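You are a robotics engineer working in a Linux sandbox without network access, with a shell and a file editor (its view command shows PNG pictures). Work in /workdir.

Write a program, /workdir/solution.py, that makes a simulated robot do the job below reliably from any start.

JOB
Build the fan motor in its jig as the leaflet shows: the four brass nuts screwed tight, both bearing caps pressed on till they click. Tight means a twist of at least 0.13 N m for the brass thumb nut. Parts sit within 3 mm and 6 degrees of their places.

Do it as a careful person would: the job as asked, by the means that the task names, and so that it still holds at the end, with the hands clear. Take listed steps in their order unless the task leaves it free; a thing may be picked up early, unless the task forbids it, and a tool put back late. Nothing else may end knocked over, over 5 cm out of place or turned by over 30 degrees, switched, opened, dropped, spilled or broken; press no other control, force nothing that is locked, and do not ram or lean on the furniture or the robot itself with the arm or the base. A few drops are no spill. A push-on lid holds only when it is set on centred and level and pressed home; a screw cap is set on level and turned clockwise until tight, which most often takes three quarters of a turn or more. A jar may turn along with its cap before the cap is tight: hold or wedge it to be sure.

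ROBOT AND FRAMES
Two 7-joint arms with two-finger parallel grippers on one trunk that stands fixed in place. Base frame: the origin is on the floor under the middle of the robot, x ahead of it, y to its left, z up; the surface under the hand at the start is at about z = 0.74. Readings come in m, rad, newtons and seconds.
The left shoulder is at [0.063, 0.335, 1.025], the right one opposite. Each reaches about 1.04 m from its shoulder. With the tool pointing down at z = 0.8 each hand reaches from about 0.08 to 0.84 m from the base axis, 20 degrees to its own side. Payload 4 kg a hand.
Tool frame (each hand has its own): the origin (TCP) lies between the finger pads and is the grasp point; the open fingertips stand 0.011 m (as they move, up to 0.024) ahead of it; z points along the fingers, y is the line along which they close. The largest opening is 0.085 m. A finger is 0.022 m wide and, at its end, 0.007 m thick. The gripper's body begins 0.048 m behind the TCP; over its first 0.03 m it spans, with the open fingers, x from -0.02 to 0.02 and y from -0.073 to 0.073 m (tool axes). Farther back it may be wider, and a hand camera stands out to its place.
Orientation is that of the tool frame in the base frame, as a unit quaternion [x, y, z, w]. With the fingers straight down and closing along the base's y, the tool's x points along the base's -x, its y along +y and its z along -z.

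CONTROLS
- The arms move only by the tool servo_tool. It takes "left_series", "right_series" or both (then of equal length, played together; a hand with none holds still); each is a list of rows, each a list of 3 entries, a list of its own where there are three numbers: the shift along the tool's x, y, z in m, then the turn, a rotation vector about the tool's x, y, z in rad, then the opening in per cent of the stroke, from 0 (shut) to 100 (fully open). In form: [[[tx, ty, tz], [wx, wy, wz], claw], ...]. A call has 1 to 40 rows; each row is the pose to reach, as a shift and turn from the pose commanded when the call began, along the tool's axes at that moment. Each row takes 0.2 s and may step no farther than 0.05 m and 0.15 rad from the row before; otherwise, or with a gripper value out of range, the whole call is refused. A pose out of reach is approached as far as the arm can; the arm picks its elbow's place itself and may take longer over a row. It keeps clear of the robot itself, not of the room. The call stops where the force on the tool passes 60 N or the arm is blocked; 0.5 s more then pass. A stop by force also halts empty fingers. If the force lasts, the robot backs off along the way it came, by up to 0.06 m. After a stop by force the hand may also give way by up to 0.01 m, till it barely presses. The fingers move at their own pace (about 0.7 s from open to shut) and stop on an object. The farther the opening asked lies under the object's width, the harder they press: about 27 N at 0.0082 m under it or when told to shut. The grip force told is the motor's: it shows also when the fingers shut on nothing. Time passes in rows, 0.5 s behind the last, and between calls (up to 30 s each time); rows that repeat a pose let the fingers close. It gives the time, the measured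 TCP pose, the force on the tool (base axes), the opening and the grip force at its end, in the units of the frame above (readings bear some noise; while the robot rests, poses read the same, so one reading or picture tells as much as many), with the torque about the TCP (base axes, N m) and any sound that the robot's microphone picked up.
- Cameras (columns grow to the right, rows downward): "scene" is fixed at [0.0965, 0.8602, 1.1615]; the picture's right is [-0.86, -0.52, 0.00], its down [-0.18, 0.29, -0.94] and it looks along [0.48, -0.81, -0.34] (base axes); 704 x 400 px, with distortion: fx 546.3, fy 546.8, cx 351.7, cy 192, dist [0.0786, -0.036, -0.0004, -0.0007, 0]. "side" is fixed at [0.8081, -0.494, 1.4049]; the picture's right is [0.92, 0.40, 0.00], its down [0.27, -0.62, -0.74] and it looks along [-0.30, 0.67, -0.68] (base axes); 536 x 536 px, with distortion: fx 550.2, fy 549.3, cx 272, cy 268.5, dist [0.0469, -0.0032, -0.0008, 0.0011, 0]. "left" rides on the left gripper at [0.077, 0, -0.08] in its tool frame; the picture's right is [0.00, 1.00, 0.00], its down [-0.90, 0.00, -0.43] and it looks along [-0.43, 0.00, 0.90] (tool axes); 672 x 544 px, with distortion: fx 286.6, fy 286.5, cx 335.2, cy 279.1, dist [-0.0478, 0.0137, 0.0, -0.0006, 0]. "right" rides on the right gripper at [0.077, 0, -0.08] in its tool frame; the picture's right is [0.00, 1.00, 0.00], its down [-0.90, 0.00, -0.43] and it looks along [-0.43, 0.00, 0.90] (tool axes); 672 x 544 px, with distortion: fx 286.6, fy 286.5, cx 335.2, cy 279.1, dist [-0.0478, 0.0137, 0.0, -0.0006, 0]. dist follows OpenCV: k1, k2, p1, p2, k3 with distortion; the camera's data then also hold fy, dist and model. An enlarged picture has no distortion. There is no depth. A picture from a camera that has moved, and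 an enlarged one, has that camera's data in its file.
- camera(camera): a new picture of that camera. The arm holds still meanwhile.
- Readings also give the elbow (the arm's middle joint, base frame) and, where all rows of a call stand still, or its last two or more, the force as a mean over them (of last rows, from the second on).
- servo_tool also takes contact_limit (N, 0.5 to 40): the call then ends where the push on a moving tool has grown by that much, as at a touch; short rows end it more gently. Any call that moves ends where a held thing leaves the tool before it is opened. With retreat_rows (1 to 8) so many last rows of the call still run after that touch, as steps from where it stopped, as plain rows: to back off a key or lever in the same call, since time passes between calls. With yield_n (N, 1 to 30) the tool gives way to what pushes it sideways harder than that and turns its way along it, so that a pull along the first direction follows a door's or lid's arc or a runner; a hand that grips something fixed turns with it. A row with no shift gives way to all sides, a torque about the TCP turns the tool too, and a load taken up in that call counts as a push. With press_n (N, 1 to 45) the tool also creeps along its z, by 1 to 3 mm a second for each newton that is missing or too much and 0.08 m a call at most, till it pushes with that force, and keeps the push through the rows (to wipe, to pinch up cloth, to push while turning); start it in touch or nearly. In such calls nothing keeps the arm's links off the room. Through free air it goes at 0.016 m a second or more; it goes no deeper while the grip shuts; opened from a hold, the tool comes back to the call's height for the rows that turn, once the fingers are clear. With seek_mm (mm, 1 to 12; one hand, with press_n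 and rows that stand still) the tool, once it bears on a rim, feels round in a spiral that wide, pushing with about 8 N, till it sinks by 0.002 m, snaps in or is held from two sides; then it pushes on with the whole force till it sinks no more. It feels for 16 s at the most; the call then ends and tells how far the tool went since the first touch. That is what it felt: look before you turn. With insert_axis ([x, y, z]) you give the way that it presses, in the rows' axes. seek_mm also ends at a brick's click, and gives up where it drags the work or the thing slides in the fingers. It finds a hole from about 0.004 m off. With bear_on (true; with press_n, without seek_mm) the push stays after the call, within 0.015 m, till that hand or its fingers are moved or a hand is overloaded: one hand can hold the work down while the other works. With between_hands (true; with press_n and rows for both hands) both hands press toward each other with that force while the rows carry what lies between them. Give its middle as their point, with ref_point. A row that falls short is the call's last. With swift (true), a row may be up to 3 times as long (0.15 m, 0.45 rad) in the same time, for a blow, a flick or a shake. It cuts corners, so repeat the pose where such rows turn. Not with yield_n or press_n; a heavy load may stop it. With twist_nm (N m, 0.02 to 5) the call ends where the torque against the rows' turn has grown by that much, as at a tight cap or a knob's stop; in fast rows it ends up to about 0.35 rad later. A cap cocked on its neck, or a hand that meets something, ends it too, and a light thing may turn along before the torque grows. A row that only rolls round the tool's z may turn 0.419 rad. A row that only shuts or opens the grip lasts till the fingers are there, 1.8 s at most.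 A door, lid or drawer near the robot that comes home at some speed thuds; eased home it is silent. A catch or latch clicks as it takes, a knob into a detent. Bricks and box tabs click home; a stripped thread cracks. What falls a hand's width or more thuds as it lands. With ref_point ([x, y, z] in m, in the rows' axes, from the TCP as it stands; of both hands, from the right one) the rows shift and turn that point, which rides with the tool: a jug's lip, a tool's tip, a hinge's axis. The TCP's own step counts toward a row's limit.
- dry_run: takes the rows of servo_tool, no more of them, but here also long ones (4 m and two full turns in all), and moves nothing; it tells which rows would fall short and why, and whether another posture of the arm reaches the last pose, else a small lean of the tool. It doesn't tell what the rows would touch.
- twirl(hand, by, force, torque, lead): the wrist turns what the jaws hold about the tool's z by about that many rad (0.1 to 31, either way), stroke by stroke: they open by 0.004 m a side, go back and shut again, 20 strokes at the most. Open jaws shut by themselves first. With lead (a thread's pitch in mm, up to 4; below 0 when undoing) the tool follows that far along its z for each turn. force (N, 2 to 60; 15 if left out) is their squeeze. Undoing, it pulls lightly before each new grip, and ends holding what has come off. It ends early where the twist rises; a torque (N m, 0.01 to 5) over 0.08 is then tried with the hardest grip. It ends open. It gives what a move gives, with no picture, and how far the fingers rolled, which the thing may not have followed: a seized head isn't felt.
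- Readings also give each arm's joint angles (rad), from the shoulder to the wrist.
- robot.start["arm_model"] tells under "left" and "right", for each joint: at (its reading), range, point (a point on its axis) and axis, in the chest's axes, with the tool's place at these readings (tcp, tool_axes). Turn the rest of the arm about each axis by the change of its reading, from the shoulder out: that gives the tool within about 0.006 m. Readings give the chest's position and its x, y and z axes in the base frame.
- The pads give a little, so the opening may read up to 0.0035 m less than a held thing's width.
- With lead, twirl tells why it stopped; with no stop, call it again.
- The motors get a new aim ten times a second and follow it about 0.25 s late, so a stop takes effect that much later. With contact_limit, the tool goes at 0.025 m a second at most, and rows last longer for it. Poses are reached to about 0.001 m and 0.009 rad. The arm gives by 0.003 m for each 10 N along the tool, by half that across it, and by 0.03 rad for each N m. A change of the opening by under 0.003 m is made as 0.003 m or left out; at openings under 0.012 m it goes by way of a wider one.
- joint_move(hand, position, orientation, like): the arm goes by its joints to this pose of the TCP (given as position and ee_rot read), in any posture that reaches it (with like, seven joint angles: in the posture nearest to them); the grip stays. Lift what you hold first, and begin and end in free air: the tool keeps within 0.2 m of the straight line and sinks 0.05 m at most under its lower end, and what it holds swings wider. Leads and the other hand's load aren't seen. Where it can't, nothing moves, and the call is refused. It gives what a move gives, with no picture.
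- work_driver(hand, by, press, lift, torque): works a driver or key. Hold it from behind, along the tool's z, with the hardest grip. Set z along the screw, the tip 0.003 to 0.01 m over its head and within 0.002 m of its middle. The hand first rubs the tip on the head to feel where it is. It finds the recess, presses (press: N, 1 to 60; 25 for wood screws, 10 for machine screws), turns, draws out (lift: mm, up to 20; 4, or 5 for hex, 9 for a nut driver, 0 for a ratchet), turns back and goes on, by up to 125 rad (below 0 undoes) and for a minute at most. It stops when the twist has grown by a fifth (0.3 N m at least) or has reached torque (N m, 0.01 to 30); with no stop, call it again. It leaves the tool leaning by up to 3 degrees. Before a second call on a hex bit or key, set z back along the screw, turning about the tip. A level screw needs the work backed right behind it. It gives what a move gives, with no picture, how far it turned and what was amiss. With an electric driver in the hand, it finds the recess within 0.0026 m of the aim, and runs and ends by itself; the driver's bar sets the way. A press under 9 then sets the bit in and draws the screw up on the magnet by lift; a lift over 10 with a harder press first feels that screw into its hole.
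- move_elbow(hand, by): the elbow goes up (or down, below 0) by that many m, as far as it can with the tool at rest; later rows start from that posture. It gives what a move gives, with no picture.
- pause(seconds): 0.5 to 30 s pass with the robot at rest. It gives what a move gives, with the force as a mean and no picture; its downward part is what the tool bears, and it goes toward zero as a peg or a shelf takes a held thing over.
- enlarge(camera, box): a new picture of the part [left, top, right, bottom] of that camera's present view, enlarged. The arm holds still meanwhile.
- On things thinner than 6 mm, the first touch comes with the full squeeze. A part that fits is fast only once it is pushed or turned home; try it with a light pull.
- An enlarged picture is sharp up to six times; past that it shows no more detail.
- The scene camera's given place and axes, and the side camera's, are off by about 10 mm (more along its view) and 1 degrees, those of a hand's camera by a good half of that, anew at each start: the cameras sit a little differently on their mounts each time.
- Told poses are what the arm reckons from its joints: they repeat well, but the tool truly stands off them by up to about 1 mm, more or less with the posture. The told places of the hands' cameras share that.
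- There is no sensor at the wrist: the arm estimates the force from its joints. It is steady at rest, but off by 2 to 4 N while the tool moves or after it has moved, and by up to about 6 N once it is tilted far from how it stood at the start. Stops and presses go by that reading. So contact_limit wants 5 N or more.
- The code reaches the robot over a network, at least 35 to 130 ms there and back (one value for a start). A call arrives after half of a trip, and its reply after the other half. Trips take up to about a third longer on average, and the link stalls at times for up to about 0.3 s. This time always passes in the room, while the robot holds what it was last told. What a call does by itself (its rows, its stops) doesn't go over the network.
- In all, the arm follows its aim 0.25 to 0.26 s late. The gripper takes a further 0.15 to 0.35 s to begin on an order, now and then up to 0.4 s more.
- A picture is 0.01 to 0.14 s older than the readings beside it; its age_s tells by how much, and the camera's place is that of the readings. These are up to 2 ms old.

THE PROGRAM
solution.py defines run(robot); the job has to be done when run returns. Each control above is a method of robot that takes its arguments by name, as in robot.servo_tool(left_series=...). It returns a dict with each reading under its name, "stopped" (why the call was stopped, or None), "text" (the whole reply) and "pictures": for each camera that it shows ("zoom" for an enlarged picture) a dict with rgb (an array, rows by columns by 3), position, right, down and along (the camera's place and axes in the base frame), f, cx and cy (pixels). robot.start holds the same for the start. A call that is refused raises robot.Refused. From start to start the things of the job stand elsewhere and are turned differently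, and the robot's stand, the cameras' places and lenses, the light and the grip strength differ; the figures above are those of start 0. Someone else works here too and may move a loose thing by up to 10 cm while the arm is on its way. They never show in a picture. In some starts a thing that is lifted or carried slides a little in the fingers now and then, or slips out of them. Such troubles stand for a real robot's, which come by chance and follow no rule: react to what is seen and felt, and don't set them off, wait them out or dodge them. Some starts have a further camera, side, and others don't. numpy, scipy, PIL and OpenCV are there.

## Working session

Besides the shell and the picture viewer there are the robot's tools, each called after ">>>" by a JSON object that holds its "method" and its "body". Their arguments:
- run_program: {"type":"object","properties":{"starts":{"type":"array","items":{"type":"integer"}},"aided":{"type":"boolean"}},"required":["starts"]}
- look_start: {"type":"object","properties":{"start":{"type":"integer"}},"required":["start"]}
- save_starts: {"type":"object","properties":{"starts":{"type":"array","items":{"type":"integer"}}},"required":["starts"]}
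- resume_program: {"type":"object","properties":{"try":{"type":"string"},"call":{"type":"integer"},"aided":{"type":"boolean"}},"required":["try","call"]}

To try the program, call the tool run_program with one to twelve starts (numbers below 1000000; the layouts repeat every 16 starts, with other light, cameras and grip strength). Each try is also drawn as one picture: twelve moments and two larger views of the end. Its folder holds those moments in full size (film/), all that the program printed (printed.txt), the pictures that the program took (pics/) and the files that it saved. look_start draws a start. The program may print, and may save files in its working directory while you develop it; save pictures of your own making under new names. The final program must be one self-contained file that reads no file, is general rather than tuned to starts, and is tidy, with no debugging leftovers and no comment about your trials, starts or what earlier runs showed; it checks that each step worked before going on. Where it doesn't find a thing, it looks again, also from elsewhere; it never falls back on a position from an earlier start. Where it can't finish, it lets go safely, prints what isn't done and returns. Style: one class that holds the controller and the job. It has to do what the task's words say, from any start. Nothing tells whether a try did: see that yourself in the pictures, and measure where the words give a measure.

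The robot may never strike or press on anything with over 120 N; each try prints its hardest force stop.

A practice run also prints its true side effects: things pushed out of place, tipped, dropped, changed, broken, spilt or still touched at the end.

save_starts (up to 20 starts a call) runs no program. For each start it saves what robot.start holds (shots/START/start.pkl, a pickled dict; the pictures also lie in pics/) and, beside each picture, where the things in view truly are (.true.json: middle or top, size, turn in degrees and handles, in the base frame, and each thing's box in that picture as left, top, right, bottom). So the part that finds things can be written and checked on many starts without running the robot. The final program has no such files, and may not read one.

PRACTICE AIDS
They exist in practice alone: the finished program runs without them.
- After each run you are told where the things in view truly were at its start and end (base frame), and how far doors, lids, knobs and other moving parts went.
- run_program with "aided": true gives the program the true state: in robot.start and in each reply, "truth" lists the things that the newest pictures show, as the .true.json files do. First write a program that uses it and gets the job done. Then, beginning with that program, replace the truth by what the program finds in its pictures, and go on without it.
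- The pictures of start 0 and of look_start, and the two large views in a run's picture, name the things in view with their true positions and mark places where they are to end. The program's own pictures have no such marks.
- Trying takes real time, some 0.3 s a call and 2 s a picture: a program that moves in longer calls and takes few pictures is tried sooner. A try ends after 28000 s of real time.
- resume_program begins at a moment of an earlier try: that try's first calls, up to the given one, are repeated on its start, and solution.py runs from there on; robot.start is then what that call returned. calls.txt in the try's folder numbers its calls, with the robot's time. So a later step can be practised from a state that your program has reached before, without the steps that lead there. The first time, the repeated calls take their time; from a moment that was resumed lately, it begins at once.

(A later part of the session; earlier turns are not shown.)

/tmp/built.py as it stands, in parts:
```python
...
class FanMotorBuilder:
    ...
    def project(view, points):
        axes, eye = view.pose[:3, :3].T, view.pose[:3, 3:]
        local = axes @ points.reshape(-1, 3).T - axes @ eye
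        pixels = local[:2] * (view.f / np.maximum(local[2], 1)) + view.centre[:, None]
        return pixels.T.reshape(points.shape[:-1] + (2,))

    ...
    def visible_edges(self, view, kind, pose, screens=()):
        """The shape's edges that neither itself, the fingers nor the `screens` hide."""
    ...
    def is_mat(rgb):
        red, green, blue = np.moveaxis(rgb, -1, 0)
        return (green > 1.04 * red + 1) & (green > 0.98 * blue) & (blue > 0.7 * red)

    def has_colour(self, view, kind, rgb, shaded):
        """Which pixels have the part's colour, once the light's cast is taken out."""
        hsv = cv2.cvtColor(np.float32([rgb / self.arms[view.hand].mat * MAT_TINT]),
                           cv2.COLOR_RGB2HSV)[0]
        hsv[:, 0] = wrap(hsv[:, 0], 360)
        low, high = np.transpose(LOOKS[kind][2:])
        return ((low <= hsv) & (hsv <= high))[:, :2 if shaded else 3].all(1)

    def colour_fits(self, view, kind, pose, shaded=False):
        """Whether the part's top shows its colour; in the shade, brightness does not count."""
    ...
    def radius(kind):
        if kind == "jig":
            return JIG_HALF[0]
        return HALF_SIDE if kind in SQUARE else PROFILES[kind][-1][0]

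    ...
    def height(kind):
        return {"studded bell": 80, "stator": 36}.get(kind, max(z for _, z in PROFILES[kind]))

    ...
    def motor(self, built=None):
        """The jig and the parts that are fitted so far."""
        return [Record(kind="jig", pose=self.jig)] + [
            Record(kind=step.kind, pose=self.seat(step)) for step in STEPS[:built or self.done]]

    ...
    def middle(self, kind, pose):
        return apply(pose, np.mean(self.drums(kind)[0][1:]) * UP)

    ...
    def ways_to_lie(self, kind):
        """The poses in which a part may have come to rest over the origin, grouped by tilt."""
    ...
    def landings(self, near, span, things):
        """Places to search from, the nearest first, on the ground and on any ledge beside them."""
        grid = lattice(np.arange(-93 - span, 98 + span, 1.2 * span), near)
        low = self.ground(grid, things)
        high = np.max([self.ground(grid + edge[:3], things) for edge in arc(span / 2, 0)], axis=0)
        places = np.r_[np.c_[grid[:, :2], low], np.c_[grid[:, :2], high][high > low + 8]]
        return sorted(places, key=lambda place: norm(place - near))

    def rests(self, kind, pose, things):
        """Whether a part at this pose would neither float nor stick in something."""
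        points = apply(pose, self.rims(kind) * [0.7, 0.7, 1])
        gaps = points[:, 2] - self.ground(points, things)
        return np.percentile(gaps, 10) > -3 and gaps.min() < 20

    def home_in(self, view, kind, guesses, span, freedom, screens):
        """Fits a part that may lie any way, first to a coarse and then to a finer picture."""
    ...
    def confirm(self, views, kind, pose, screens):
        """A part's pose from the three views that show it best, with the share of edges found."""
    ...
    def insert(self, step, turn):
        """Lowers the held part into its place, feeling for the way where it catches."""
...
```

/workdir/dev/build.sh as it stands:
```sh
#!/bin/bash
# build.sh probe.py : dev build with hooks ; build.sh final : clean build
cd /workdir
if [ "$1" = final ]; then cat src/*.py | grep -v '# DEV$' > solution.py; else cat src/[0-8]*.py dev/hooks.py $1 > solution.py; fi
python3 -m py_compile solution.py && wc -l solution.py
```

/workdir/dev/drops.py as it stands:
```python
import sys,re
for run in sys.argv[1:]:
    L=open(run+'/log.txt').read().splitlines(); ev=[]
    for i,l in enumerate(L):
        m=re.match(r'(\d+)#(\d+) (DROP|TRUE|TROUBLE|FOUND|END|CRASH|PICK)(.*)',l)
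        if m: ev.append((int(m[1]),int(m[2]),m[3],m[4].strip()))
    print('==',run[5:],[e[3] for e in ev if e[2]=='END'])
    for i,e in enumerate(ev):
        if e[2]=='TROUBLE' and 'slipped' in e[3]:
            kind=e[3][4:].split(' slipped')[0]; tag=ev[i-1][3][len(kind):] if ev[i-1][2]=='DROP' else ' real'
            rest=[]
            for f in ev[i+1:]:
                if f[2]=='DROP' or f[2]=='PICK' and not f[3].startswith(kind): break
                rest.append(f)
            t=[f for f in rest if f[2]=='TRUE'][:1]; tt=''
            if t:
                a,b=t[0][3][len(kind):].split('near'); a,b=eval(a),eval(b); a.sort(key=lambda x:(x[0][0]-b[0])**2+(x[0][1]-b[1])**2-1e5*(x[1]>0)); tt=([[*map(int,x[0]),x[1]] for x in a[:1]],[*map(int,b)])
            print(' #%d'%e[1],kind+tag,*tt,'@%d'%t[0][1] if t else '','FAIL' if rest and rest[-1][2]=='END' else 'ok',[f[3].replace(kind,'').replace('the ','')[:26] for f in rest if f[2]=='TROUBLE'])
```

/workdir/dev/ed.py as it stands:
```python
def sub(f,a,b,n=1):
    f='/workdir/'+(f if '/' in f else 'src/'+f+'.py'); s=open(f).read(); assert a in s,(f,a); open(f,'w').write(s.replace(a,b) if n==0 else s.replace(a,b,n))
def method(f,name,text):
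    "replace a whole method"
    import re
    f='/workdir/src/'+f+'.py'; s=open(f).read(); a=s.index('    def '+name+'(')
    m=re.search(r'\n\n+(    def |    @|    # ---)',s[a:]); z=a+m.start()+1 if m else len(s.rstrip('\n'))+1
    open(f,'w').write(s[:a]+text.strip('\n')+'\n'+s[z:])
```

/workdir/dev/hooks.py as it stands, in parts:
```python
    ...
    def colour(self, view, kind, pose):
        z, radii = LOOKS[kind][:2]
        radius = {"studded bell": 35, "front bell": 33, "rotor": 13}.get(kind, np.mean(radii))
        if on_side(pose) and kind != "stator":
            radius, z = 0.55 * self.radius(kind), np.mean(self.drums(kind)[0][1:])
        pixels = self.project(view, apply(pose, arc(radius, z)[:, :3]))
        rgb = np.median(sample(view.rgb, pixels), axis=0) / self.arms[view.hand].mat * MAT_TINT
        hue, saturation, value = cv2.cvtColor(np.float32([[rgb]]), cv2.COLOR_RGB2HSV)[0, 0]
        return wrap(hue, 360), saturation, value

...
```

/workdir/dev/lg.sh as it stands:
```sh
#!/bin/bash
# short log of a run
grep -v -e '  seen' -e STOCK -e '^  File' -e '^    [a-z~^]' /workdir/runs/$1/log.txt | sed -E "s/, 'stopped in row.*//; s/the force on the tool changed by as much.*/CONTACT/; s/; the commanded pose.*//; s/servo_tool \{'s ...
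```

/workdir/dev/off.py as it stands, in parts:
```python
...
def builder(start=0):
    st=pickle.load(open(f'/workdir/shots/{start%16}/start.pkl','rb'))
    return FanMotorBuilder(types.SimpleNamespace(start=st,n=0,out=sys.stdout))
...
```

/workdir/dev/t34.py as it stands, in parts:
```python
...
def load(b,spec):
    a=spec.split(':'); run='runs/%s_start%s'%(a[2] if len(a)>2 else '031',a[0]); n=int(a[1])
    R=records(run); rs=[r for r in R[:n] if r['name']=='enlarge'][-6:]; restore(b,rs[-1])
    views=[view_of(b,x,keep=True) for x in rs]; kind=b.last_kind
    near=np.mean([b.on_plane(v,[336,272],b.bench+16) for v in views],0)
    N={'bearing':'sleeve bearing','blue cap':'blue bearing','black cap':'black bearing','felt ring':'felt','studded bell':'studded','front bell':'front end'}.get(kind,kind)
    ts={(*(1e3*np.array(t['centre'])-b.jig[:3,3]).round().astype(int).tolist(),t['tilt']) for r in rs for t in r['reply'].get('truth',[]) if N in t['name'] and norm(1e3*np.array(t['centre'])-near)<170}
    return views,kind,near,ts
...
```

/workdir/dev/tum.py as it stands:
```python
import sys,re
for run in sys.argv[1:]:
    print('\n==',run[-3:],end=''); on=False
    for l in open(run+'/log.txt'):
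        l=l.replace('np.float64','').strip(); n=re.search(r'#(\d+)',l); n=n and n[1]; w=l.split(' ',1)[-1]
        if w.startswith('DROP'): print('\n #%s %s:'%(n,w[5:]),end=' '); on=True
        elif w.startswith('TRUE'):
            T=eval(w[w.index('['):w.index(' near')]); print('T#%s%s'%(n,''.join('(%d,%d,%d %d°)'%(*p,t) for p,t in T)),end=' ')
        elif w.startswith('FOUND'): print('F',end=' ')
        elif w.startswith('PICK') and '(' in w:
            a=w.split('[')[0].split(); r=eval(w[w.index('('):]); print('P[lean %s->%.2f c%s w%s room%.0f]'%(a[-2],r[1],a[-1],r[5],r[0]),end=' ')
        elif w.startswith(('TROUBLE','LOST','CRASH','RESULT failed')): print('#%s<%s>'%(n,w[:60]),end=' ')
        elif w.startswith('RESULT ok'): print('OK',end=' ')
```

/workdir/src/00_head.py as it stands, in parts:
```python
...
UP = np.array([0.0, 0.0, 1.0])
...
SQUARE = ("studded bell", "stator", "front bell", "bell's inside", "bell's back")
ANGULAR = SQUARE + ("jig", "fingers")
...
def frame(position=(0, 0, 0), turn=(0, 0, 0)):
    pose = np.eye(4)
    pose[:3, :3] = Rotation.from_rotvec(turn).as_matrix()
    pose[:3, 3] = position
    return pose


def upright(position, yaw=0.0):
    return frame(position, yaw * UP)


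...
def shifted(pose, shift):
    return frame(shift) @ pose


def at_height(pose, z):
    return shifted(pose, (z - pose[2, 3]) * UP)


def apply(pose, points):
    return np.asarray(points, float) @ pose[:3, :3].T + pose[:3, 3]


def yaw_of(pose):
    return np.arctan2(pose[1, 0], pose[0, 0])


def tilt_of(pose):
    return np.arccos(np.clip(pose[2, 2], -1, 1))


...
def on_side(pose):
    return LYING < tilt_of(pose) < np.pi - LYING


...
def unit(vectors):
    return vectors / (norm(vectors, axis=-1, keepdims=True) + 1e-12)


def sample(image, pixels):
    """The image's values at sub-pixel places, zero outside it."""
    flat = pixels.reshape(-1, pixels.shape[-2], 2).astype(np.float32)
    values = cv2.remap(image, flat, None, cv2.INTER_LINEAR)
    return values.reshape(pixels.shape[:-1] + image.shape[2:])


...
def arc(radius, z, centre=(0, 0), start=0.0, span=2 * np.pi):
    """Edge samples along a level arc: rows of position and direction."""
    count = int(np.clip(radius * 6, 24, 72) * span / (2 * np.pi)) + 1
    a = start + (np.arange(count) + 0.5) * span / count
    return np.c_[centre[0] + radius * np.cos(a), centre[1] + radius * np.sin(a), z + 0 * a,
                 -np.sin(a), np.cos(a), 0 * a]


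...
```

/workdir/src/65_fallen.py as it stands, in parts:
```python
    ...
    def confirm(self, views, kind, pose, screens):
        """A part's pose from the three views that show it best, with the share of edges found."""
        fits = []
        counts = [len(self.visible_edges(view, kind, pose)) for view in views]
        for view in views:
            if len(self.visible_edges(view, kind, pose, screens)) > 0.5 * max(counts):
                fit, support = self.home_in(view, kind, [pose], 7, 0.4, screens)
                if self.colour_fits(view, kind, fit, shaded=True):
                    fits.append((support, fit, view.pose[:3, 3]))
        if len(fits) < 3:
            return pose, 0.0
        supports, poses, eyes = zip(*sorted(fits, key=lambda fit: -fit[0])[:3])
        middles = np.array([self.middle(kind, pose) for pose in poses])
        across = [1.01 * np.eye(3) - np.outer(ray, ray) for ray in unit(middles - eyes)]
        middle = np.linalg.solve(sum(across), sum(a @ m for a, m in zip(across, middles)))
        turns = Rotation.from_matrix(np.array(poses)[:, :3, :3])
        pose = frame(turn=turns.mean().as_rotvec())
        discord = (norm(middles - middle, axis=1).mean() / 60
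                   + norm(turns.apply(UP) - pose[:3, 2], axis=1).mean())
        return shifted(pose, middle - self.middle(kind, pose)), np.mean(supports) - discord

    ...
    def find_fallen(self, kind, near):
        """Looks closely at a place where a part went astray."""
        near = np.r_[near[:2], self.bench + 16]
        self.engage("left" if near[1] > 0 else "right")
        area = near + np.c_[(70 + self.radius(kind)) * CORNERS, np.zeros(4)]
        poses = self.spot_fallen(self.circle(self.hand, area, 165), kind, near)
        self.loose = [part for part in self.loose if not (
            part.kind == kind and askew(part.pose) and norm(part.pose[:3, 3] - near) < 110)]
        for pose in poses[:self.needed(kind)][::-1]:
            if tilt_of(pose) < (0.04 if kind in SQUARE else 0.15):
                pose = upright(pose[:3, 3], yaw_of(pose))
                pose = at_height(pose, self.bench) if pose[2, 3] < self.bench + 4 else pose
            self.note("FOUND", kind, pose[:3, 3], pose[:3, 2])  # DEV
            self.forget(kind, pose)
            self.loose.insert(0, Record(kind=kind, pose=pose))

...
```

```bash
cd /workdir && cat src/70_fit.py src/80_job.py src/90_run.py; cat dev/t34.py dev/t36.py
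```

```text
    # ------------------------------------------------------------------ fitting

    def line_up(self, step, turn):
        """Shows the held part and the motor in one picture; gives the part's place from it."""
        hand, held = self.hand, self.held
        over = self.seat(step, turn) @ frame((0, 0, step.entry - step.place[2] + 15))
        for back in (self.radius(held.kind), self.radius(held.kind) + 25):
            self.travel(hand, over @ frame((-back, 0, 0)) @ inv(held.pose))
            housing = self.housing()
            view = self.shoot(hand, np.vstack([self.span(held.kind, self.tool(hand) @ held.pose),
                                               self.span(housing.kind, housing.pose)]), 3)
            self.gauge(view, 0.8)
            if self.sight_motor(view):
                self.offered, self.last_seen = step, over[:3, 3]
                return self.seat(step, turn)
        raise RuntimeError("the motor is not seen in its jig")

    def feel_round(self, centre):
        """Sinks the held part slowly in a widening spiral, till it is in or pushes back."""
        shares = np.linspace(0, 1, 30)
        poses = [centre @ frame((radius * np.cos(a), 0.7 * radius * np.sin(a), z),
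                                0.012 * np.sin(1.6 * a) * UP)
                 for radius, a, z in zip(np.interp(shares, (0, 0.6, 1), (0.4, 1.3, 0.3)),
                                         26 * shares, 0.5 - 5 * shares)]
        self.play({self.hand: [pose @ inv(self.held.pose) for pose in poses]}, contact_limit=TOUCH)

    def insert(self, step, turn):
        """Lowers the held part into its place, feeling for the way where it catches."""
        entry = step.entry - step.place[2]
        home = {"nut": 6.8, "blue cap": 5, "black cap": 5}.get(step.kind, 2.5)
        soft = step.kind == "felt ring"
        past = 1.0 if soft else 4.0
        for offsets in (((0, 0), (0, 0)), ((0, 0), (1.2, 0), (-1.2, 0)), ((0, 1), (0, -1))):
            seat = self.line_up(step, turn)
            sway = self.sway * (step.kind != "nut")

            def way(height):
                return shifted(seat, height * UP + sway * np.clip((height - entry + 7) / 4, 0, 1))

            height = (self.arms[self.hand].aim @ self.held.pose - seat)[2, 3]
            self.carry(way(max(height, entry + 10)), step=14)
            height = self.carry(way(entry + 4), step=5, contact_limit=TOUCH)
            if soft:    # it would cock on the bearing without being felt
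                self.carry(way(10), step=5, contact_limit=TOUCH)
                self.feel_round(way(8.5))
                height = 4
            for offset in (*offsets, None):
                marks = [mark for mark in (entry - 3, entry - 7) if 0 < mark < height]
                height = self.carry(*map(way, [*marks, -past]), step=2.5, contact_limit=TOUCH) - past
                self.note("  touch", (inv(seat) @ self.tool(self.hand) @ self.held.pose)[:3, 3], self.reading[f"{self.hand}_ft_force"])  # DEV
                if step.kind == "nut" and height < 1.6:
                    self.reverse_nut()
                    raise RuntimeError("the nut did not take the thread, so it was turned over")
                if height < home:
                    return
                if offset:
                    self.carry(way(height + 1) @ frame((*offset, 0)))
                    self.feel_round(way(height) @ frame((*offset, 0)))
                    self.note("  felt round", offset, not self.reading["stopped"])  # DEV
                    height -= 5
        raise RuntimeError(f"the {step.kind} does not go down into its place")

    def jog(self, step):
        """Circles round a felt ring that may sit cocked, the fingers just open, till it drops."""
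        pose = shifted(self.seat(step), 4 * UP)
        plan = self.plan(Record(kind=step.kind, pose=pose), pose, 20)
        self.engage(plan.hand)
        for turn in (0, QUARTER, -QUARTER):
            tool = shifted(self.seat(step, yaw_of(plan.pose) - yaw_of(pose) + turn), 4 * UP) @ plan.grip
            if self.reaches(plan.hand, tool):
                self.travel(plan.hand, shifted(tool, 20 * UP), plan.width + 2 * GAP)
                self.move(plan.hand, tool, step=5, contact_limit=TOUCH)
                self.set_grip(plan.hand, plan.width + 0.2)
                self.play({plan.hand: [shifted(tool, 2 * np.sin(a / 4) * np.r_[np.cos(a), np.sin(a), 0])
                                       for a in np.linspace(0, 4 * np.pi, 24)]})
                self.release()

    def press_cap(self):
        """Presses the held cap on till it clicks, with the fingertips where it slides in them."""
        hand, arm = self.hand, self.arms[self.hand]
        if "snap" not in self.sounds:
            self.move(hand, shifted(arm.aim, -20 * UP), step=1.5, contact_limit=28)
        self.release()
        for force in (30, 40):
            if "snap" in self.sounds:
                break
            over = arm.aim
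            self.set_grip(hand, 13)
            self.move(hand, shifted(over, -32 * UP), step=1.5, contact_limit=force)
            self.move(hand, over, step=6, hold=1)
        if "snap" not in self.sounds:
            raise RuntimeError("the cap did not click")

    def screw_nut(self, step):
        """Runs the nut down in long, light strokes and has the wrist tighten it."""
        hand, arm = self.hand, self.arms[self.hand]
        middle = at_height(self.tool(hand) @ self.held.pose, self.seat(step)[2, 3] + 7.5)[:3, 3]
        outward = self.bearing_from_shoulder(hand, middle)
        for lean in np.arange(0, 0.3, 0.01):
            pose = tool_frame(middle, outward, lean) @ frame((0, 0, 2.5 - self.fingertip(18)))
            if self.reaches(hand, pose):
                break
        self.held = None
        self.set_grip(hand, 25)
        self.move(hand, *self.sweep(hand, pose))
        neutral = arm.roll_sense * self.joints(hand)[6]
        self.note("  screw", lean, neutral, np.array(self.reading[f"{hand}_joint angles"]))  # DEV

        def roll(start, end):
            angles = np.linspace(start, end, int(abs(end - start) / 0.41) + 2)
            if self.play({hand: [pose @ frame(turn=a * UP) for a in angles]})["stopped"]:
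                raise RuntimeError("the hand was stopped while it turned the nut")

        angle = 0.0
        for _ in range(round(NUT_TURNS * np.pi / STROKE)):
            roll(angle, neutral - STROKE)
            self.set_grip(hand, 14)
            if self.width(hand) < 16:
                raise RuntimeError("the nut has left its stud")
            angle = neutral + STROKE
            roll(neutral - STROKE, angle)
            self.set_grip(hand, 25)
        roll(angle, 0.0)
        for count, torque in enumerate(TORQUES):
            self.command("twirl", hand=hand, by=1.5 * max(count - 1, 1), lead=PITCH, torque=torque)
            tight = "torque asked for" in (self.reading["stopped"] or "")
            arm.aim, arm.opening = self.tool(hand), self.width(hand)
            self.move(hand, *self.sweep(hand, pose))
            if tight and count:
                break
        self.move(hand, self.within_reach(hand, shifted(pose, 16 * UP)), step=6, hold=1)
        if not tight:
            raise RuntimeError("the nut did not come tight")

    def is_home(self, step, pose):
        return pose is not None and (pose - self.seat(step))[2, 3] < 2.7 and tilt_of(pose) < 0.08

    def inspect(self, step, twists):
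        """Where the step's part is seen over its place, if at all.

        The hand looks from these directions in turn; None stands for where it is.
        """
        hand, seat, found = self.hand, self.seat(step), None
        outward = self.bearing_from_shoulder(hand, seat[:3, 3])
        for twist in twists:
            if twist is not None:
                self.travel(hand, self.vantage(hand, seat[:3, 3], outward + twist, 0.1, 60, 0.5), 60)
            housing = self.housing()
            view = self.shoot(hand, np.vstack([self.span(housing.kind, housing.pose)[4:],
                                               self.span(step.kind, seat)]), 5)
            if step.kind in SQUARE:
                pose, support = self.locate(view, step.kind, [seat], 4, (2, 3, 0.03, 0.05))
            else:
                self.sight_motor(view)
                seat = self.seat(step)
                heights = [shifted(seat, z * UP) for z in range(10)]
                pose, support = self.locate(view, step.kind, heights, 1, (0.5, 2, 0.02, 0))
            self.note("  inspect", step.kind, (pose - seat)[:3, 3], tilt_of(pose), support, np.array(self.colour(view, step.kind, pose)))  # DEV
            if support > 0.58 and self.colour_fits(view, step.kind, pose, shaded=True):
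                found = upright(pose[:3, 3], yaw_of(pose))
                if self.is_home(step, pose):
                    break
        return found

    # ------------------------------------------------------------------ the job

    def needed(self, kind):
        return sum(step.kind == kind for step in STEPS[self.done:])

    def stock(self, kind):
        """The likeliest loose parts of this kind, as many as are still needed."""
        return [part for part in self.loose if part.kind == kind][:self.needed(kind)]

    def missing(self, kind):
        return len(self.stock(kind)) < self.needed(kind)

    def take_stock(self):
        """Looks over the bench, from new places for as long as a part is missing."""
        for shift in ((0, 0), (-70, -70), (70, 70), (-70, 70), (70, -70)):
            self.survey(shift)
            self.note("STOCK", [(part.kind, *np.rint(part.pose[:2, 3]).astype(int).tolist()) for part in self.loose])  # DEV
            if not any(map(self.missing, GRIPS)):
                return

    def comb_bench(self, kind):
        """Seeks a missing part from afar, and then from close by all over the mat."""
        self.park(self.hand)
        self.take_stock()
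        places = [self.jig[:3, 3] + (x, y, 0)
                  for x, y in product((-170, 0, 130), range(-360, 361, 180))]
        for place in sorted(places, key=lambda place: norm(place - self.last_seen)):
            if self.missing(kind):
                self.find_fallen(kind, place)

    def clear_round_jig(self):
        """Moves aside the parts that the growing motor would put out of reach."""
        for part in [part for kind in GRIPS if kind not in LARGE for part in self.stock(kind)]:
            spot = self.free_spot(part.kind)
            plan = self.plan(part, spot, 40)
            if self.plan(part, spot, 40, built=len(STEPS)).cost > plan.cost + AWKWARD:
                self.pick(plan)
                self.set_down(plan.goal)

    def fetch(self, step):
        """Picks up the step's part; gives its place in the motor, turned to suit the hand."""
        kind, seat = step.kind, self.seat(step)
        rise = max(step.entry, 90 if kind == "rotor" else 60) - step.place[2] + 20
        self.stand_up(kind)
        plans = [self.plan(part, seat, rise) for part in self.stock(kind) if not askew(part.pose)]
        if not plans:
            raise RuntimeError(f"no {kind} stands ready")
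        plan = min(plans, key=lambda plan: plan.cost - plan.part.pose[2, 3])
        if plan.cost > AWKWARD:
            relay = self.plan(plan.part, self.free_spot(kind), 40)
            if relay.cost + AWKWARD / 2 < plan.cost:
                self.pick(relay)
                self.set_down(relay.goal)
                plan = self.plan(self.loose[0], seat, rise)
        self.pick(plan)
        return plan.goal

    def fit(self, step):
        """Does one step of the leaflet, going on from where an earlier attempt left the part."""
        pose = None
        if self.offered is step:
            self.engage("left" if self.jig[1, 3] > 0 else "right")
            if step.kind == "felt ring":
                self.jog(step)
            pose = self.inspect(step, (0, 1.2))
        if pose is not None:
            self.forget(step.kind, pose)
        if pose is not None and step.kind in FASTENED:
            self.take(self.plan(Record(kind=step.kind, pose=pose), pose, 20))
        elif self.is_home(step, pose):
            return
        else:
            if pose is not None:
                self.loose.insert(0, Record(kind=step.kind, pose=pose))
            if self.missing(step.kind):
                self.comb_bench(step.kind)
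            self.sounds = ""
            self.insert(step, yaw_of(self.fetch(step)) - yaw_of(self.seat(step)))
        if step.kind == "nut":
            self.screw_nut(step)
        elif step.kind in FASTENED:
            self.press_cap()
        else:
            self.release()
        if not self.is_home(step, self.inspect(step, (None, 0, 1.2, -1.2))):
            raise RuntimeError(f"the {step.kind} is not seen in its place")

    def withdraw(self):
        """Puts back what the working hand holds and takes both hands clear of the work."""
        if self.held:
            with suppress(RuntimeError):
                self.set_down(self.held.origin)
        self.release()
        for hand in sorted(HANDS, key=lambda hand: hand != self.hand):
            self.park(hand)

    def recover(self):
        """Finds out how things lie after something has gone wrong."""
        self.withdraw()
        for hand in HANDS:
            self.straighten(hand)
        self.survey()
        self.find_fallen(self.last_kind, self.last_seen)

    def persist(self, action, *arguments):
        """Tries an action till it works, recovering between the attempts."""
        self.bumps = np.zeros((0, 3))
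        for attempt in range(1, ATTEMPTS + 1):
            try:
                if attempt > 1:
                    self.recover()
                return action(*arguments)
            except (RuntimeError, self.robot.Refused) as trouble:
                self.note("TROUBLE", trouble)  # DEV
                if attempt == ATTEMPTS:
                    raise
                print(f"Trying again: {trouble}.")

    def build(self):
        try:
            for hand in HANDS:
                self.straighten(hand)
            self.find_jig()
            self.calibrate_hands()
            self.take_stock()
            self.persist(self.clear_round_jig)
            for step in STEPS:
                self.persist(self.fit, step)
                self.done += 1
            print("The fan motor is built.")
        except (RuntimeError, self.robot.Refused) as trouble:
            self.note("GAVE UP", traceback.format_exc())  # DEV
            print(f"Stopped: {trouble}. Not fitted:",
                  ", ".join(step.kind for step in STEPS[self.done:]))
        if self.jig is not None:
            with suppress(RuntimeError, self.robot.Refused):
                self.withdraw()


def run(robot):
    FanMotorBuilder(robot).build()
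# t34.py start:call ... : offline spot_fallen on the drop runs
import sys,time,re; sys.path.insert(0,'dev')
from off import *
cv2.setNumThreads(1)
def load(b,spec):
    a=spec.split(':'); run='runs/%s_start%s'%(a[2] if len(a)>2 else '031',a[0]); n=int(a[1])
    R=records(run); rs=[r for r in R[:n] if r['name']=='enlarge'][-6:]; restore(b,rs[-1])
    views=[view_of(b,x,keep=True) for x in rs]; kind=b.last_kind
    near=np.mean([b.on_plane(v,[336,272],b.bench+16) for v in views],0)
    N={'bearing':'sleeve bearing','blue cap':'blue bearing','black cap':'black bearing','felt ring':'felt','studded bell':'studded','front bell':'front end'}.get(kind,kind)
    ts={(*(1e3*np.array(t['centre'])-b.jig[:3,3]).round().astype(int).tolist(),t['tilt']) for r in rs for t in r['reply'].get('truth',[]) if N in t['name'] and norm(1e3*np.array(t['centre'])-near)<170}
    return views,kind,near,ts
def job(spec):
    b=builder(0); views,kind,near,ts=load(b,spec); t=time.time(); L=[]; b.note=lambda *a:L.append(a) if 'fallen' in a[0] else None
    P=b.spot_fallen(views,kind,near); K=[]
    for a in L:
        if all(norm(a[2]-k[2])>4 or abs(a[3]-k[3])>.2 for k in K): K.append(a)
    return '%s %s %s | '%(spec,kind,ts)+'; '.join('%d,%d,%d %d° %.2f'%(*np.rint(a[2]),np.degrees(a[3]),a[4]) for a in K[:4])+' | n=%d %ds'%(len(P),time.time()-t)
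if __name__=='__main__':
    from multiprocessing import Pool
    for s in Pool(2).imap(job,sys.argv[1:]): print(s,flush=True)
# t36.py spec x y z : what spot_fallen does near a known place (relative to jig)
import sys; sys.path.insert(0,'dev')
from t34 import *
b=builder(0); views,kind,near,ts=load(b,sys.argv[1]); print(kind,ts)
T=b.jig[:3,3]+np.array(sys.argv[2:5],float)
things=b.motor()+[p for p in b.loose if p.kind!=kind]; screens=[(t.kind,t.pose) for t in things if t.kind in ANGULAR]
span=max(12,.8*b.radius(kind)); ways=b.ways_to_lie(kind); out=[]
for gi,group in enumerate(ways):
  for place in b.landings(near,span,things):
    if abs((place-T)[:2]).max()<span:
        outward=unit((place-b.jig[:3,3])*[1,1,0]); view=max(views,key=lambda v:unit(v.pose[:3,3]-place)@(UP+.4*outward))
        patch=b.project(view,place+np.vstack([arc(r,5)[:,:3] for r in (3,6,9)])); m=b.is_mat(sample(view.rgb,patch)).mean()
        pose,s=b.home_in(view,kind,[shifted(w,place) for w in group],span,1,screens)
        p2,s2=b.confirm(views,kind,pose,screens)
        out.append((s2,p2,'g%d %s mat %.2f | %s %d° %.2f col %s | %s %d° %.2f rests %s'%(np.degrees(tilt_of(group[0])),(place-T).round(),m,(b.middle(kind,pose)-T).round(),np.degrees(tilt_of(pose)),s,np.array(b.colour(view,kind,pose)),(b.middle(kind,p2)-T).round(),np.degrees(tilt_of(p2)),s2,b.rests(kind,p2,things))))
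out.sort(key=lambda o:-o[0])
for o in out[:int(sys.argv[5]) if len(sys.argv)>5 else 7]: print(o[2])
ims=[];L=[]
for v in views:
    p,s=b.home_in(v,kind,[out[0][1]],7,.4,screens); ims.append(draw(b,v,[(kind,p)],crop=330,screens=screens)); L.append('%.2f %s'%(s,np.array(b.colour(v,kind,p))))
sheet(ims,3,labels=L)
```

```bash
cd /workdir && python3 dev/t34.py 320:355:033; python3 dev/t36.py 320:355:033 230 -173 38; dev/lg.sh runs/033_start320 | tail -30 | cut -c1-200
```

```text
320:355:033 stator {(230, -173, 38, 90)} |  | n=0 21s
stator {(230, -173, 38, 90)}
g89 [ 23.  23. -38.] mat 0.00 | [2. 1. 2.] 90° 0.96 col [23.42  0.7   0.7 ] | [0. 1. 1.] 90° 0.85 rests True
g89 [-14.  23. -38.] mat 0.67 | [-1. -1.  2.] 90° 0.91 col [22.72  0.7   0.7 ] | [0. 0. 1.] 90° 0.84 rests True
g74 [ 23.  23. -38.] mat 0.00 | [13.  1.  7.] 78° 0.42 col [117.6    0.15   0.61] | [15.  4. -7.] 81° 0.28 rests True
g0 [-14. -13. -38.] mat 0.00 | [ -9.  -9. -17.] 2° 0.25 col [141.99   0.16   0.67] | [ -9.  -9. -17.] 2° 0.00 rests True
g0 [-14.  23. -38.] mat 0.67 | [-32.  32. -21.] 5° 0.28 col [91.27  0.17  0.67] | [-32.  32. -21.] 5° 0.00 rests True
g0 [ 23. -13. -38.] mat 0.21 | [ -5.   6. -19.] 1° 0.26 col [107.31   0.15   0.73] | [ -5.   6. -19.] 1° 0.00 rests True
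g0 [ 23.  23. -38.] mat 0.00 | [ -3.   7. -19.] 10° 0.31 col [107.21   0.13   0.71] | [ -3.   7. -19.] 10° 0.00 rests Truegrep: /workdir/runs/runs/033_start320/log.txt: No such file or directory
```

```bash
cd /workdir && cat > dev/t37.py <<'E'
import sys; sys.path.insert(0,'dev')
from t34 import *
b=builder(0); views,kind,near,ts=load(b,sys.argv[1]); print(kind,ts, near-b.jig[:3,3])
T=b.jig[:3,3]+np.array(sys.argv[2:5],float)
things=b.motor()+[p for p in b.loose if p.kind!=kind]; screens=[(t.kind,t.pose) for t in things if t.kind in ANGULAR]
span=max(12,.8*b.radius(kind)); ways=b.ways_to_lie(kind)
patch = np.vstack([arc(share * span, 5)[:, :3] for share in (0.25, 0.5, 0.75)])
for place in b.landings(near,span,things):
    if abs((place-T)[:2]).max()<1.5*span:
        outward=unit((place-b.jig[:3,3])*[1,1,0]); view=max(views,key=lambda v:unit(v.pose[:3,3]-place)@(UP+.4*outward))
        rgb = sample(view.rgb, b.project(view, place + patch))
        pose,s=b.home_in(view,kind,[shifted(w,place) for w in ways[1]],span,1,screens)
        print((place-T).round(), np.mean(b.has_colour(view, kind, rgb, shaded=True) & ~b.is_mat(rgb)), np.mean(~b.is_mat(rgb)), s, b.colour_fits(view,kind,pose,True))
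E
python3 dev/t37.py 320:355:033 230 -173 38; cat dev/off.py | head -40
```

```text
stator {(230, -173, 38, 90)} [ 193.64 -172.33   15.8 ]
[-14. -13. -38.] 0.22395833333333334 0.9739583333333334 0.9736842105263158 False
[-14.  23. -38.] 0.23958333333333334 0.4270833333333333 0.9130434782608695 True
[ 23. -13. -38.] 0.22916666666666666 0.5989583333333334 0.9714285714285714 True
[ 23.  23. -38.] 0.22395833333333334 0.8854166666666666 0.9631901840490797 True
# offline helpers: load builder code + a run's log
import sys,glob,json,pickle,numpy as np,cv2,types
np.set_printoptions(precision=2,suppress=True,linewidth=200)
src=''.join(open(f).read() for f in sorted(glob.glob('/workdir/src/[0-8]*.py')))+open('/workdir/dev/hooks.py').read()
open('/tmp/built.py','w').write(src); exec(compile(src,'/tmp/built.py','exec'),globals())
def builder(start=0):
    st=pickle.load(open(f'/workdir/shots/{start%16}/start.pkl','rb'))
    return FanMotorBuilder(types.SimpleNamespace(start=st,n=0,out=sys.stdout))
def pic(f):
    p=json.load(open(f[:-3]+'json')); p['rgb']=cv2.imread(f)[...,::-1].copy(); return p
def records(run):
    out=[]; f=open(run+'/log.pkl','rb')
    while True:
        try: out.append(pickle.load(f))
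        except Exception: break
    fs=iter(sorted(glob.glob(run+'/pics/*zoom.png'),key=lambda s:int(s.split('/')[-1].split('_')[0]))); last=None; big={}
    for r in out:
        if 'clock' in r['reply']: last=r['reply']
        r['reading']=last
        for k in ('scenery','mat'):
            if k in r.get('state',{}): big[k]=r['state'][k]
        if 'state' in r: r['state'].update(big)
        if r['name']=='enlarge': r['file']=next(fs,None)
    return out
def restore(b,r):
    for h,d in r['arms'].items(): vars(b.arms[h]).update(d)
    vars(b).update(r['state'])
    if r['reading']: b.reading=r['reading']
def view_of(b,r,keep=False):
    if not keep: restore(b,r)
    elif r['reading']: b.reading=r['reading']
    return b.make_view(r['args']['camera'],pic(r['file']))
def draw(b,v,items,k=2,crop=None,screens=()):
    im=cv2.resize(v.rgb,None,fx=k,fy=k,interpolation=cv2.INTER_CUBIC).clip(0,255).astype('u1'); allp=[]
    for kind,pose in items:
        e=b.visible_edges(v,kind,pose,[s for s in screens if s[1] is not pose])
        if len(e)==0: continue
        px,n=b.edge_pixels(v,pose,e); o,w=b.match(v.slopes,px,n,1.5); allp.append(px)
        for p,ok in zip(px,(w>0)&(abs(o)<1.2)): cv2.circle(im,tuple(int(x) for x in np.rint(((p+.5)*k-.5)*16)),14,(0,255,0) if ok else (255,0,255),-1,cv2.LINE_AA,4)
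    if crop and allp:
```

```bash
cd /workdir && python3 - <<'E'
import sys; sys.path.insert(0,'dev')
from ed import *
sub('40_find','''        if on_side(pose) and kind != "stator":
            radius, z = 0.55''','''        if kind == "stator":    # its winding shows at both ends
            z = z if apply(inv(pose), view.pose[:3, 3])[2] > 18 else self.height(kind) - z
        elif on_side(pose):
            radius, z = 0.55''')
E
python3 dev/tum.py runs/033* | grep -i -E "stator|spacer" | cut -c1-220; python3 dev/drops.py runs/031* | grep -i stator | cut -c1-200; python3 dev/t34.py 320:355:033 329:325:033
```

```text
 #340 stator: T#355(230,-173,38 90°) #355<LOST stator> 
 #223 rotor: T#236(126,-283,-719 90°) #236<LOST rotor> #242<RESULT failed stator the stator is no longer where it was se> 
 #259 spacer: T#274(-132,97,5 180°) F P[lean 0.2->-0.00 c2.45 w14 room6] T#304(-175,114,5 180°) F OK 
 #194 spacer: T#208(61,292,8 90°) #208<LOST spacer> 
 #212 spacer: T#226(90,-131,4 180°) F OK 
 #193 stator: T#207(30,148,38 90°) F P[lean 0.9->-0.69 c3.79 w76.0 room5] #214<TROUBLE the fingers did not get round the stator> T#242(29,145,38 90°) F P[lean 0.9->-0.67 c33.12 w76.0 room-1] T#270(-135,97,18 0°) F OK 
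 #311 spacer: T#325(-22,116,5 180°) #325<LOST spacer> 
 #159 stator 8 13 [[-56, 31, 51, 52]] [-67, 101] @186 FAIL ['no  stands ready']
 #177 stator 2 10 [[-61, 121, 19, 0]] [-58, 99] @204 ok []
 #588 stator 5 13 [[-36, 102, 21, 5]] [-34, 108] @615 ok []
 #198 stator 5 14 [[12, 214, 18, 180]] [-18, 72] @225 ok []
 #177 stator 4 11 [[-105, 75, 20, 5]] [-105, 74] @204 ok []
 #124 stator real [[-174, 266, 18, 0]] [-174, 266] @151 ok []
320:355:033 stator {(230, -173, 38, 90)} |  | n=0 27s
329:325:033 spacer {(-22, 116, 5, 180)} | -22,114,8 11° 0.73; -22,116,6 74° 0.55; -116,2,9 66° 0.50; -117,2,8 96° 0.49 | n=1 35s
```

```bash
cd /workdir && cat >> dev/t37.py <<'E'
        if s>0.9:
            p2,s2=b.confirm(views,kind,pose,screens); m=p2@frame(2*b.middle(kind,np.eye(4)),(np.pi,0,0))
            r=[b.confirm(views,kind,g,screens) for g in (p2,m)]
            print('   ',s2,[(x[1],b.rests(kind,x[0],things),(b.middle(kind,x[0])-T).round()) for x in r])
E
python3 dev/t37.py 320:355:033 230 -173 38
```

```text
stator {(230, -173, 38, 90)} [ 193.64 -172.33   15.8 ]
[-14. -13. -38.] 0.22395833333333334 0.9739583333333334 0.9736842105263158 True
    0.0 [(0.0, np.True_, array([-0.,  0.,  1.])), (0.0, np.True_, array([-0.,  0.,  1.]))]
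[-14.  23. -38.] 0.23958333333333334 0.4270833333333333 0.9130434782608695 True
    0.8411141779342252 [(0.0, np.True_, array([0., 0., 1.])), (0.0, np.True_, array([0., 0., 1.]))]
[ 23. -13. -38.] 0.22916666666666666 0.5989583333333334 0.9714285714285714 True
    0.0 [(0.0, np.True_, array([-1., -1.,  2.])), (0.0, np.True_, array([-1., -1.,  2.]))]
[ 23.  23. -38.] 0.22395833333333334 0.8854166666666666 0.9631901840490797 True
    0.85291432482983 [(0.0, np.True_, array([0., 1., 1.])), (0.0, np.True_, array([0., 1., 1.]))]
```

```bash
cd /workdir && python3 - <<'E'
import sys; sys.path.insert(0,'dev')
from ed import *
sub('65_fallen','''        counts = [len(self.visible_edges(view, kind, pose)) for view in views]
        for view in views:
            if len(self.visible_edges(view, kind, pose, screens)) > 0.5 * max(counts):''','''        most = max(len(self.visible_edges(view, kind, pose)) for view in views)
        for view in views:
            if len(self.visible_edges(view, kind, pose, screens)) > most / (4 if kind in SQUARE else 2):''')
sub('65_fallen','''            if tilt_of(pose) < (0.04 if kind in SQUARE else 0.15):
                pose = upright(pose[:3, 3], yaw_of(pose))
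                pose = at_height(pose, self.bench) if pose[2, 3] < self.bench + 4 else pose''','''            low = pose[2, 3] < self.bench + 4
            if tilt_of(pose) < (0.04 if kind in SQUARE else 0.22 if low else 0.15):
                foot = self.middle(kind, pose) - self.middle(kind, np.eye(4))
                pose = upright((*foot[:2], self.bench if low else foot[2]), yaw_of(pose))''')
E
python3 dev/t34.py 320:355:033 327:207:033 2>&1 | tail -3; python3 dev/tum.py runs/033* | cut -c1-170 | head -70
```

```text
320:355:033 stator {(230, -173, 38, 90)} | 230,-173,39 90° 0.98 | n=1 3s
327:207:033 spacer set() | -7,92,8 61° 0.53 | n=0 37s

== 320
 #66 rotor: T#81(-113,-133,22 90°) F P[lean -0.7->0.91 c5.09 w43.7 room5] #85<TROUBLE the rotor is no longer where it was seen> T#112(-113,-133,22 90°) F P[lean -0.6->0.9
 #162 thrust ring: T#176(-119,-14,9 90°) F P[lean 0->0.00 c16.8 w7 room5] T#203(-154,-126,9 90°) F P[lean 0.6->-0.70 c8.13 w18 room6] #208<TROUBLE the fingers did not get
 #312 bearing: T#327(97,-44,8 0°)(-172,33,8 0°) F OK 
 #340 stator: T#355(230,-173,38 90°) #355<LOST stator> 
== 322
 #54 front bell: T#68(-46,-100,36 164°) F P[lean -0.6->0.73 c18.76 w76.0 room5] T#96(85,-157,37 90°) F P[lean -0.7->0.90 c4.76 w76.0 room5] T#122(84,-152,15 0°) F OK 
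 #137 blue cap: T#150(-117,-190,4 180°) F P[lean -0.4->1.00 c21.77 w31.0 room6] T#179(-3,255,16 90°) F P[lean -0.4->1.00 c7.43 w31.0 room5] T#209(0,256,5 0°) F OK 
 #223 rotor: T#236(126,-283,-719 90°) #236<LOST rotor> #242<RESULT failed stator the stator is no longer where it was se> 
 #259 spacer: T#274(-132,97,5 180°) F P[lean 0.2->-0.00 c2.45 w14 room6] T#304(-175,114,5 180°) F OK 
== 323
 #64 rotor: T#78(-425,-102,-720 106°) #78<LOST rotor> 
 #92 studded bell: T#105(-186,-67,40 0°) F OK 
 #120 front bell: T#133(-151,217,38 90°) F P[lean -0.7->0.87 c4.61 w76.0 room5] T#163(-152,254,16 0°) F OK 
 #177 bearing: T#190(-84,-216,9 90°)(-48,277,9 0°) F P[lean 0.7->-0.70 c6.46 w16 room6] T#218 F OK 
 #232 slinger: T#246 F OK 
== 325
 #54 front bell: T#68(-128,-80,38 90°) F P[lean -0.6->0.96 c4.58 w76.0 room5] T#94(-161,-120,16 0°) F OK 
 #107 rotor: T#121(-76,73,23 90°) F P[lean -0.7->0.91 c6.04 w8 room2] T#152(-175,260,60 0°) F OK 
 #167 studded bell: T#181(110,-93,40 0°) F OK 
 #194 spacer: T#208(61,292,8 90°) #208<LOST spacer> 
 #220 blue cap: T#235(-150,177,6 0°) F OK 
== 326
 #54 slinger: T#69(64,82,4 0°) F OK 
 #83 rotor: T#97(21,-38,38 90°) F P[lean 0.9->-0.64 c5.87 w8 room2] #105<TROUBLE the hand cannot bring the rotor there> T#136(20,-41,36 90°) F P[lean 0.9->-0.68 c7.39 w8 
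 #220 studded bell: T#233(57,106,49 12°) F P[lean 0->0.10 c1.29 w76.0 room5] T#263(-182,116,40 0°) F OK 
 #278 front bell: T#291(35,143,38 90°) F P[lean 0.9->-0.67 c4.31 w76.0 room5] #300<TROUBLE the hand cannot bring the front bell there> T#333(35,143,38 90°) F P[lean 0.9->
== 327
 #54 rotor: T#68(-2,232,22 90°) F P[lean 0.9->-0.63 c3.75 w8 room6] #74<TROUBLE the rotor is no longer where it was seen> T#103(-2,232,22 90°) F P[lean 0.9->-0.65 c3.61 w
 #181 front bell: T#196(-149,62,15 0°) F OK 
 #212 spacer: T#226(90,-131,4 180°) F OK 
 #240 studded bell: T#253(95,243,40 0°) F OK 
 #268 black cap: T#282(-45,-190,41 0°) #282<LOST black cap> 
== 328
 #64 black cap: T#79(105,101,29 93°) F P[lean 0->-0.06 c19.81 w31.0 room1] T#105(106,101,28 90°) #105<TROUBLE not standing> T#132(106,101,28 90°) F P[lean 0->-0.00 c19.08
 #226 front bell: T#239(-102,71,17 178°) F P[lean -0.6->1.00 c17.91 w76.0 room5] T#267(101,248,38 90°) F P[lean 0.9->-0.66 c4.46 w76.0 room5] T#295(100,244,16 0°) F OK 
 #309 rotor: T#322(194,-225,21 90°) F P[lean 0->-0.01 c14.83 w8 room8] T#348(45,-265,20 90°) F P[lean -0.7->0.86 c3.46 w8 room6] #352<TROUBLE the rotor is no longer where
== 329
 #54 rotor: T#67(60,-243,20 106°) F P[lean 0.2->-0.08 c15.51 w8 room10] T#93(71,-212,21 90°) F P[lean -0.7->0.90 c4.11 w8 room6] #97<TROUBLE the rotor is no longer where 
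 #166 front bell: T#181(-50,-168,75 90°) #181<LOST front bell> 
 #193 stator: T#207(30,148,38 90°) F P[lean 0.9->-0.69 c3.79 w76.0 room5] #214<TROUBLE the fingers did not get round the stator> T#242(29,145,38 90°) F P[lean 0.9->-0.67 
 #284 blue cap: T#298(-47,163,15 90°) #298<LOST blue cap> 
 #311 spacer: T#325(-22,116,5 180°) #325<LOST spacer> 
```

```bash
cd /workdir && dev/build.sh final && awk 'length>100{print FILENAME": "FNR": "$0}' solution.py; python3 -m pyflakes solution.py 2>&1 | head; python3 - <<'E'
import re,ast
s=open('/workdir/solution.py').read(); t=ast.parse(s)
names=[n.name for n in ast.walk(t) if isinstance(n,ast.FunctionDef)]+[x.id for n in t.body if isinstance(n,ast.Assign) for x in ast.walk(n.targets[0]) if isinstance(x,ast.Name)]
for n in names:
    if len(re.findall(r'\b'+n+r'\b',s))<2: print('unused',n)
for f in ast.walk(t):
    if isinstance(f,ast.FunctionDef):
        st={x.id for x in ast.walk(f) if isinstance(x,ast.Name) and isinstance(x.ctx,ast.Store)}|{a.arg for a in f.args.args}
        ld={x.id for x in ast.walk(f) if isinstance(x,ast.Name) and isinstance(x.ctx,ast.Load)}
        if st-ld-{'_'}: print(f.name,st-ld-{'_'})
E
grep -n "note\|DEV\|traceback" solution.py
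```

```text
1807 solution.py
solution.py: 359:         if stop and "row's line" in stop and norm((tool - arm.aim)[:2, 3]) < 3 and norm(turn) < 0.03:
solution.py: 1189:         hover = shifted(tool, (top + 20 - apply(tool, self.tip_corners(plan.width))[:, 2].min()) * way)
solution.py: 1327:             if len(self.visible_edges(view, kind, pose, screens)) > most / (4 if kind in SQUARE else 2):
solution.py: 1351:             view = max(views, key=lambda view: unit(view.pose[:3, 3] - place) @ (UP + 0.4 * outward))
solution.py: 1401:         """How a part can be pinched: the tool's axes at the point between the pads, and the width."""
solution.py: 1442:                                                   (-0.7, -0.6, -0.4, -0.2, 0, 0.2, 0.4, 0.6, 0.7, 0.9),
solution.py: 1450:                       (apply(turn, tips)[:, 2].min() - apply(turn, rims)[:, 2].min()) / np.cos(after)]
solution.py: 1478:         tool = shifted(tool, -np.r_[self.middle(kind, tool @ held.pose)[:2], points[:, 2].min() - 1])
solution.py: 1506:         self.set_down(self.best_turn(self.free_spot("stator", [self.hand]), 30, inv(self.held.pose)))
solution.py: 1558:                 height = self.carry(*map(way, [*marks, -past]), step=2.5, contact_limit=TOUCH) - past
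solution.py: 1576:             tool = shifted(self.seat(step, yaw_of(plan.pose) - yaw_of(pose) + turn), 4 * UP) @ plan.grip
solution.py: 1581:                 self.play({plan.hand: [shifted(tool, 2 * np.sin(a / 4) * np.r_[np.cos(a), np.sin(a), 0])
solution.py: 1653:                 self.travel(hand, self.vantage(hand, seat[:3, 3], outward + twist, 0.1, 60, 0.5), 60)
python3.13: No module named pyflakes
unused run
unused __init__
```

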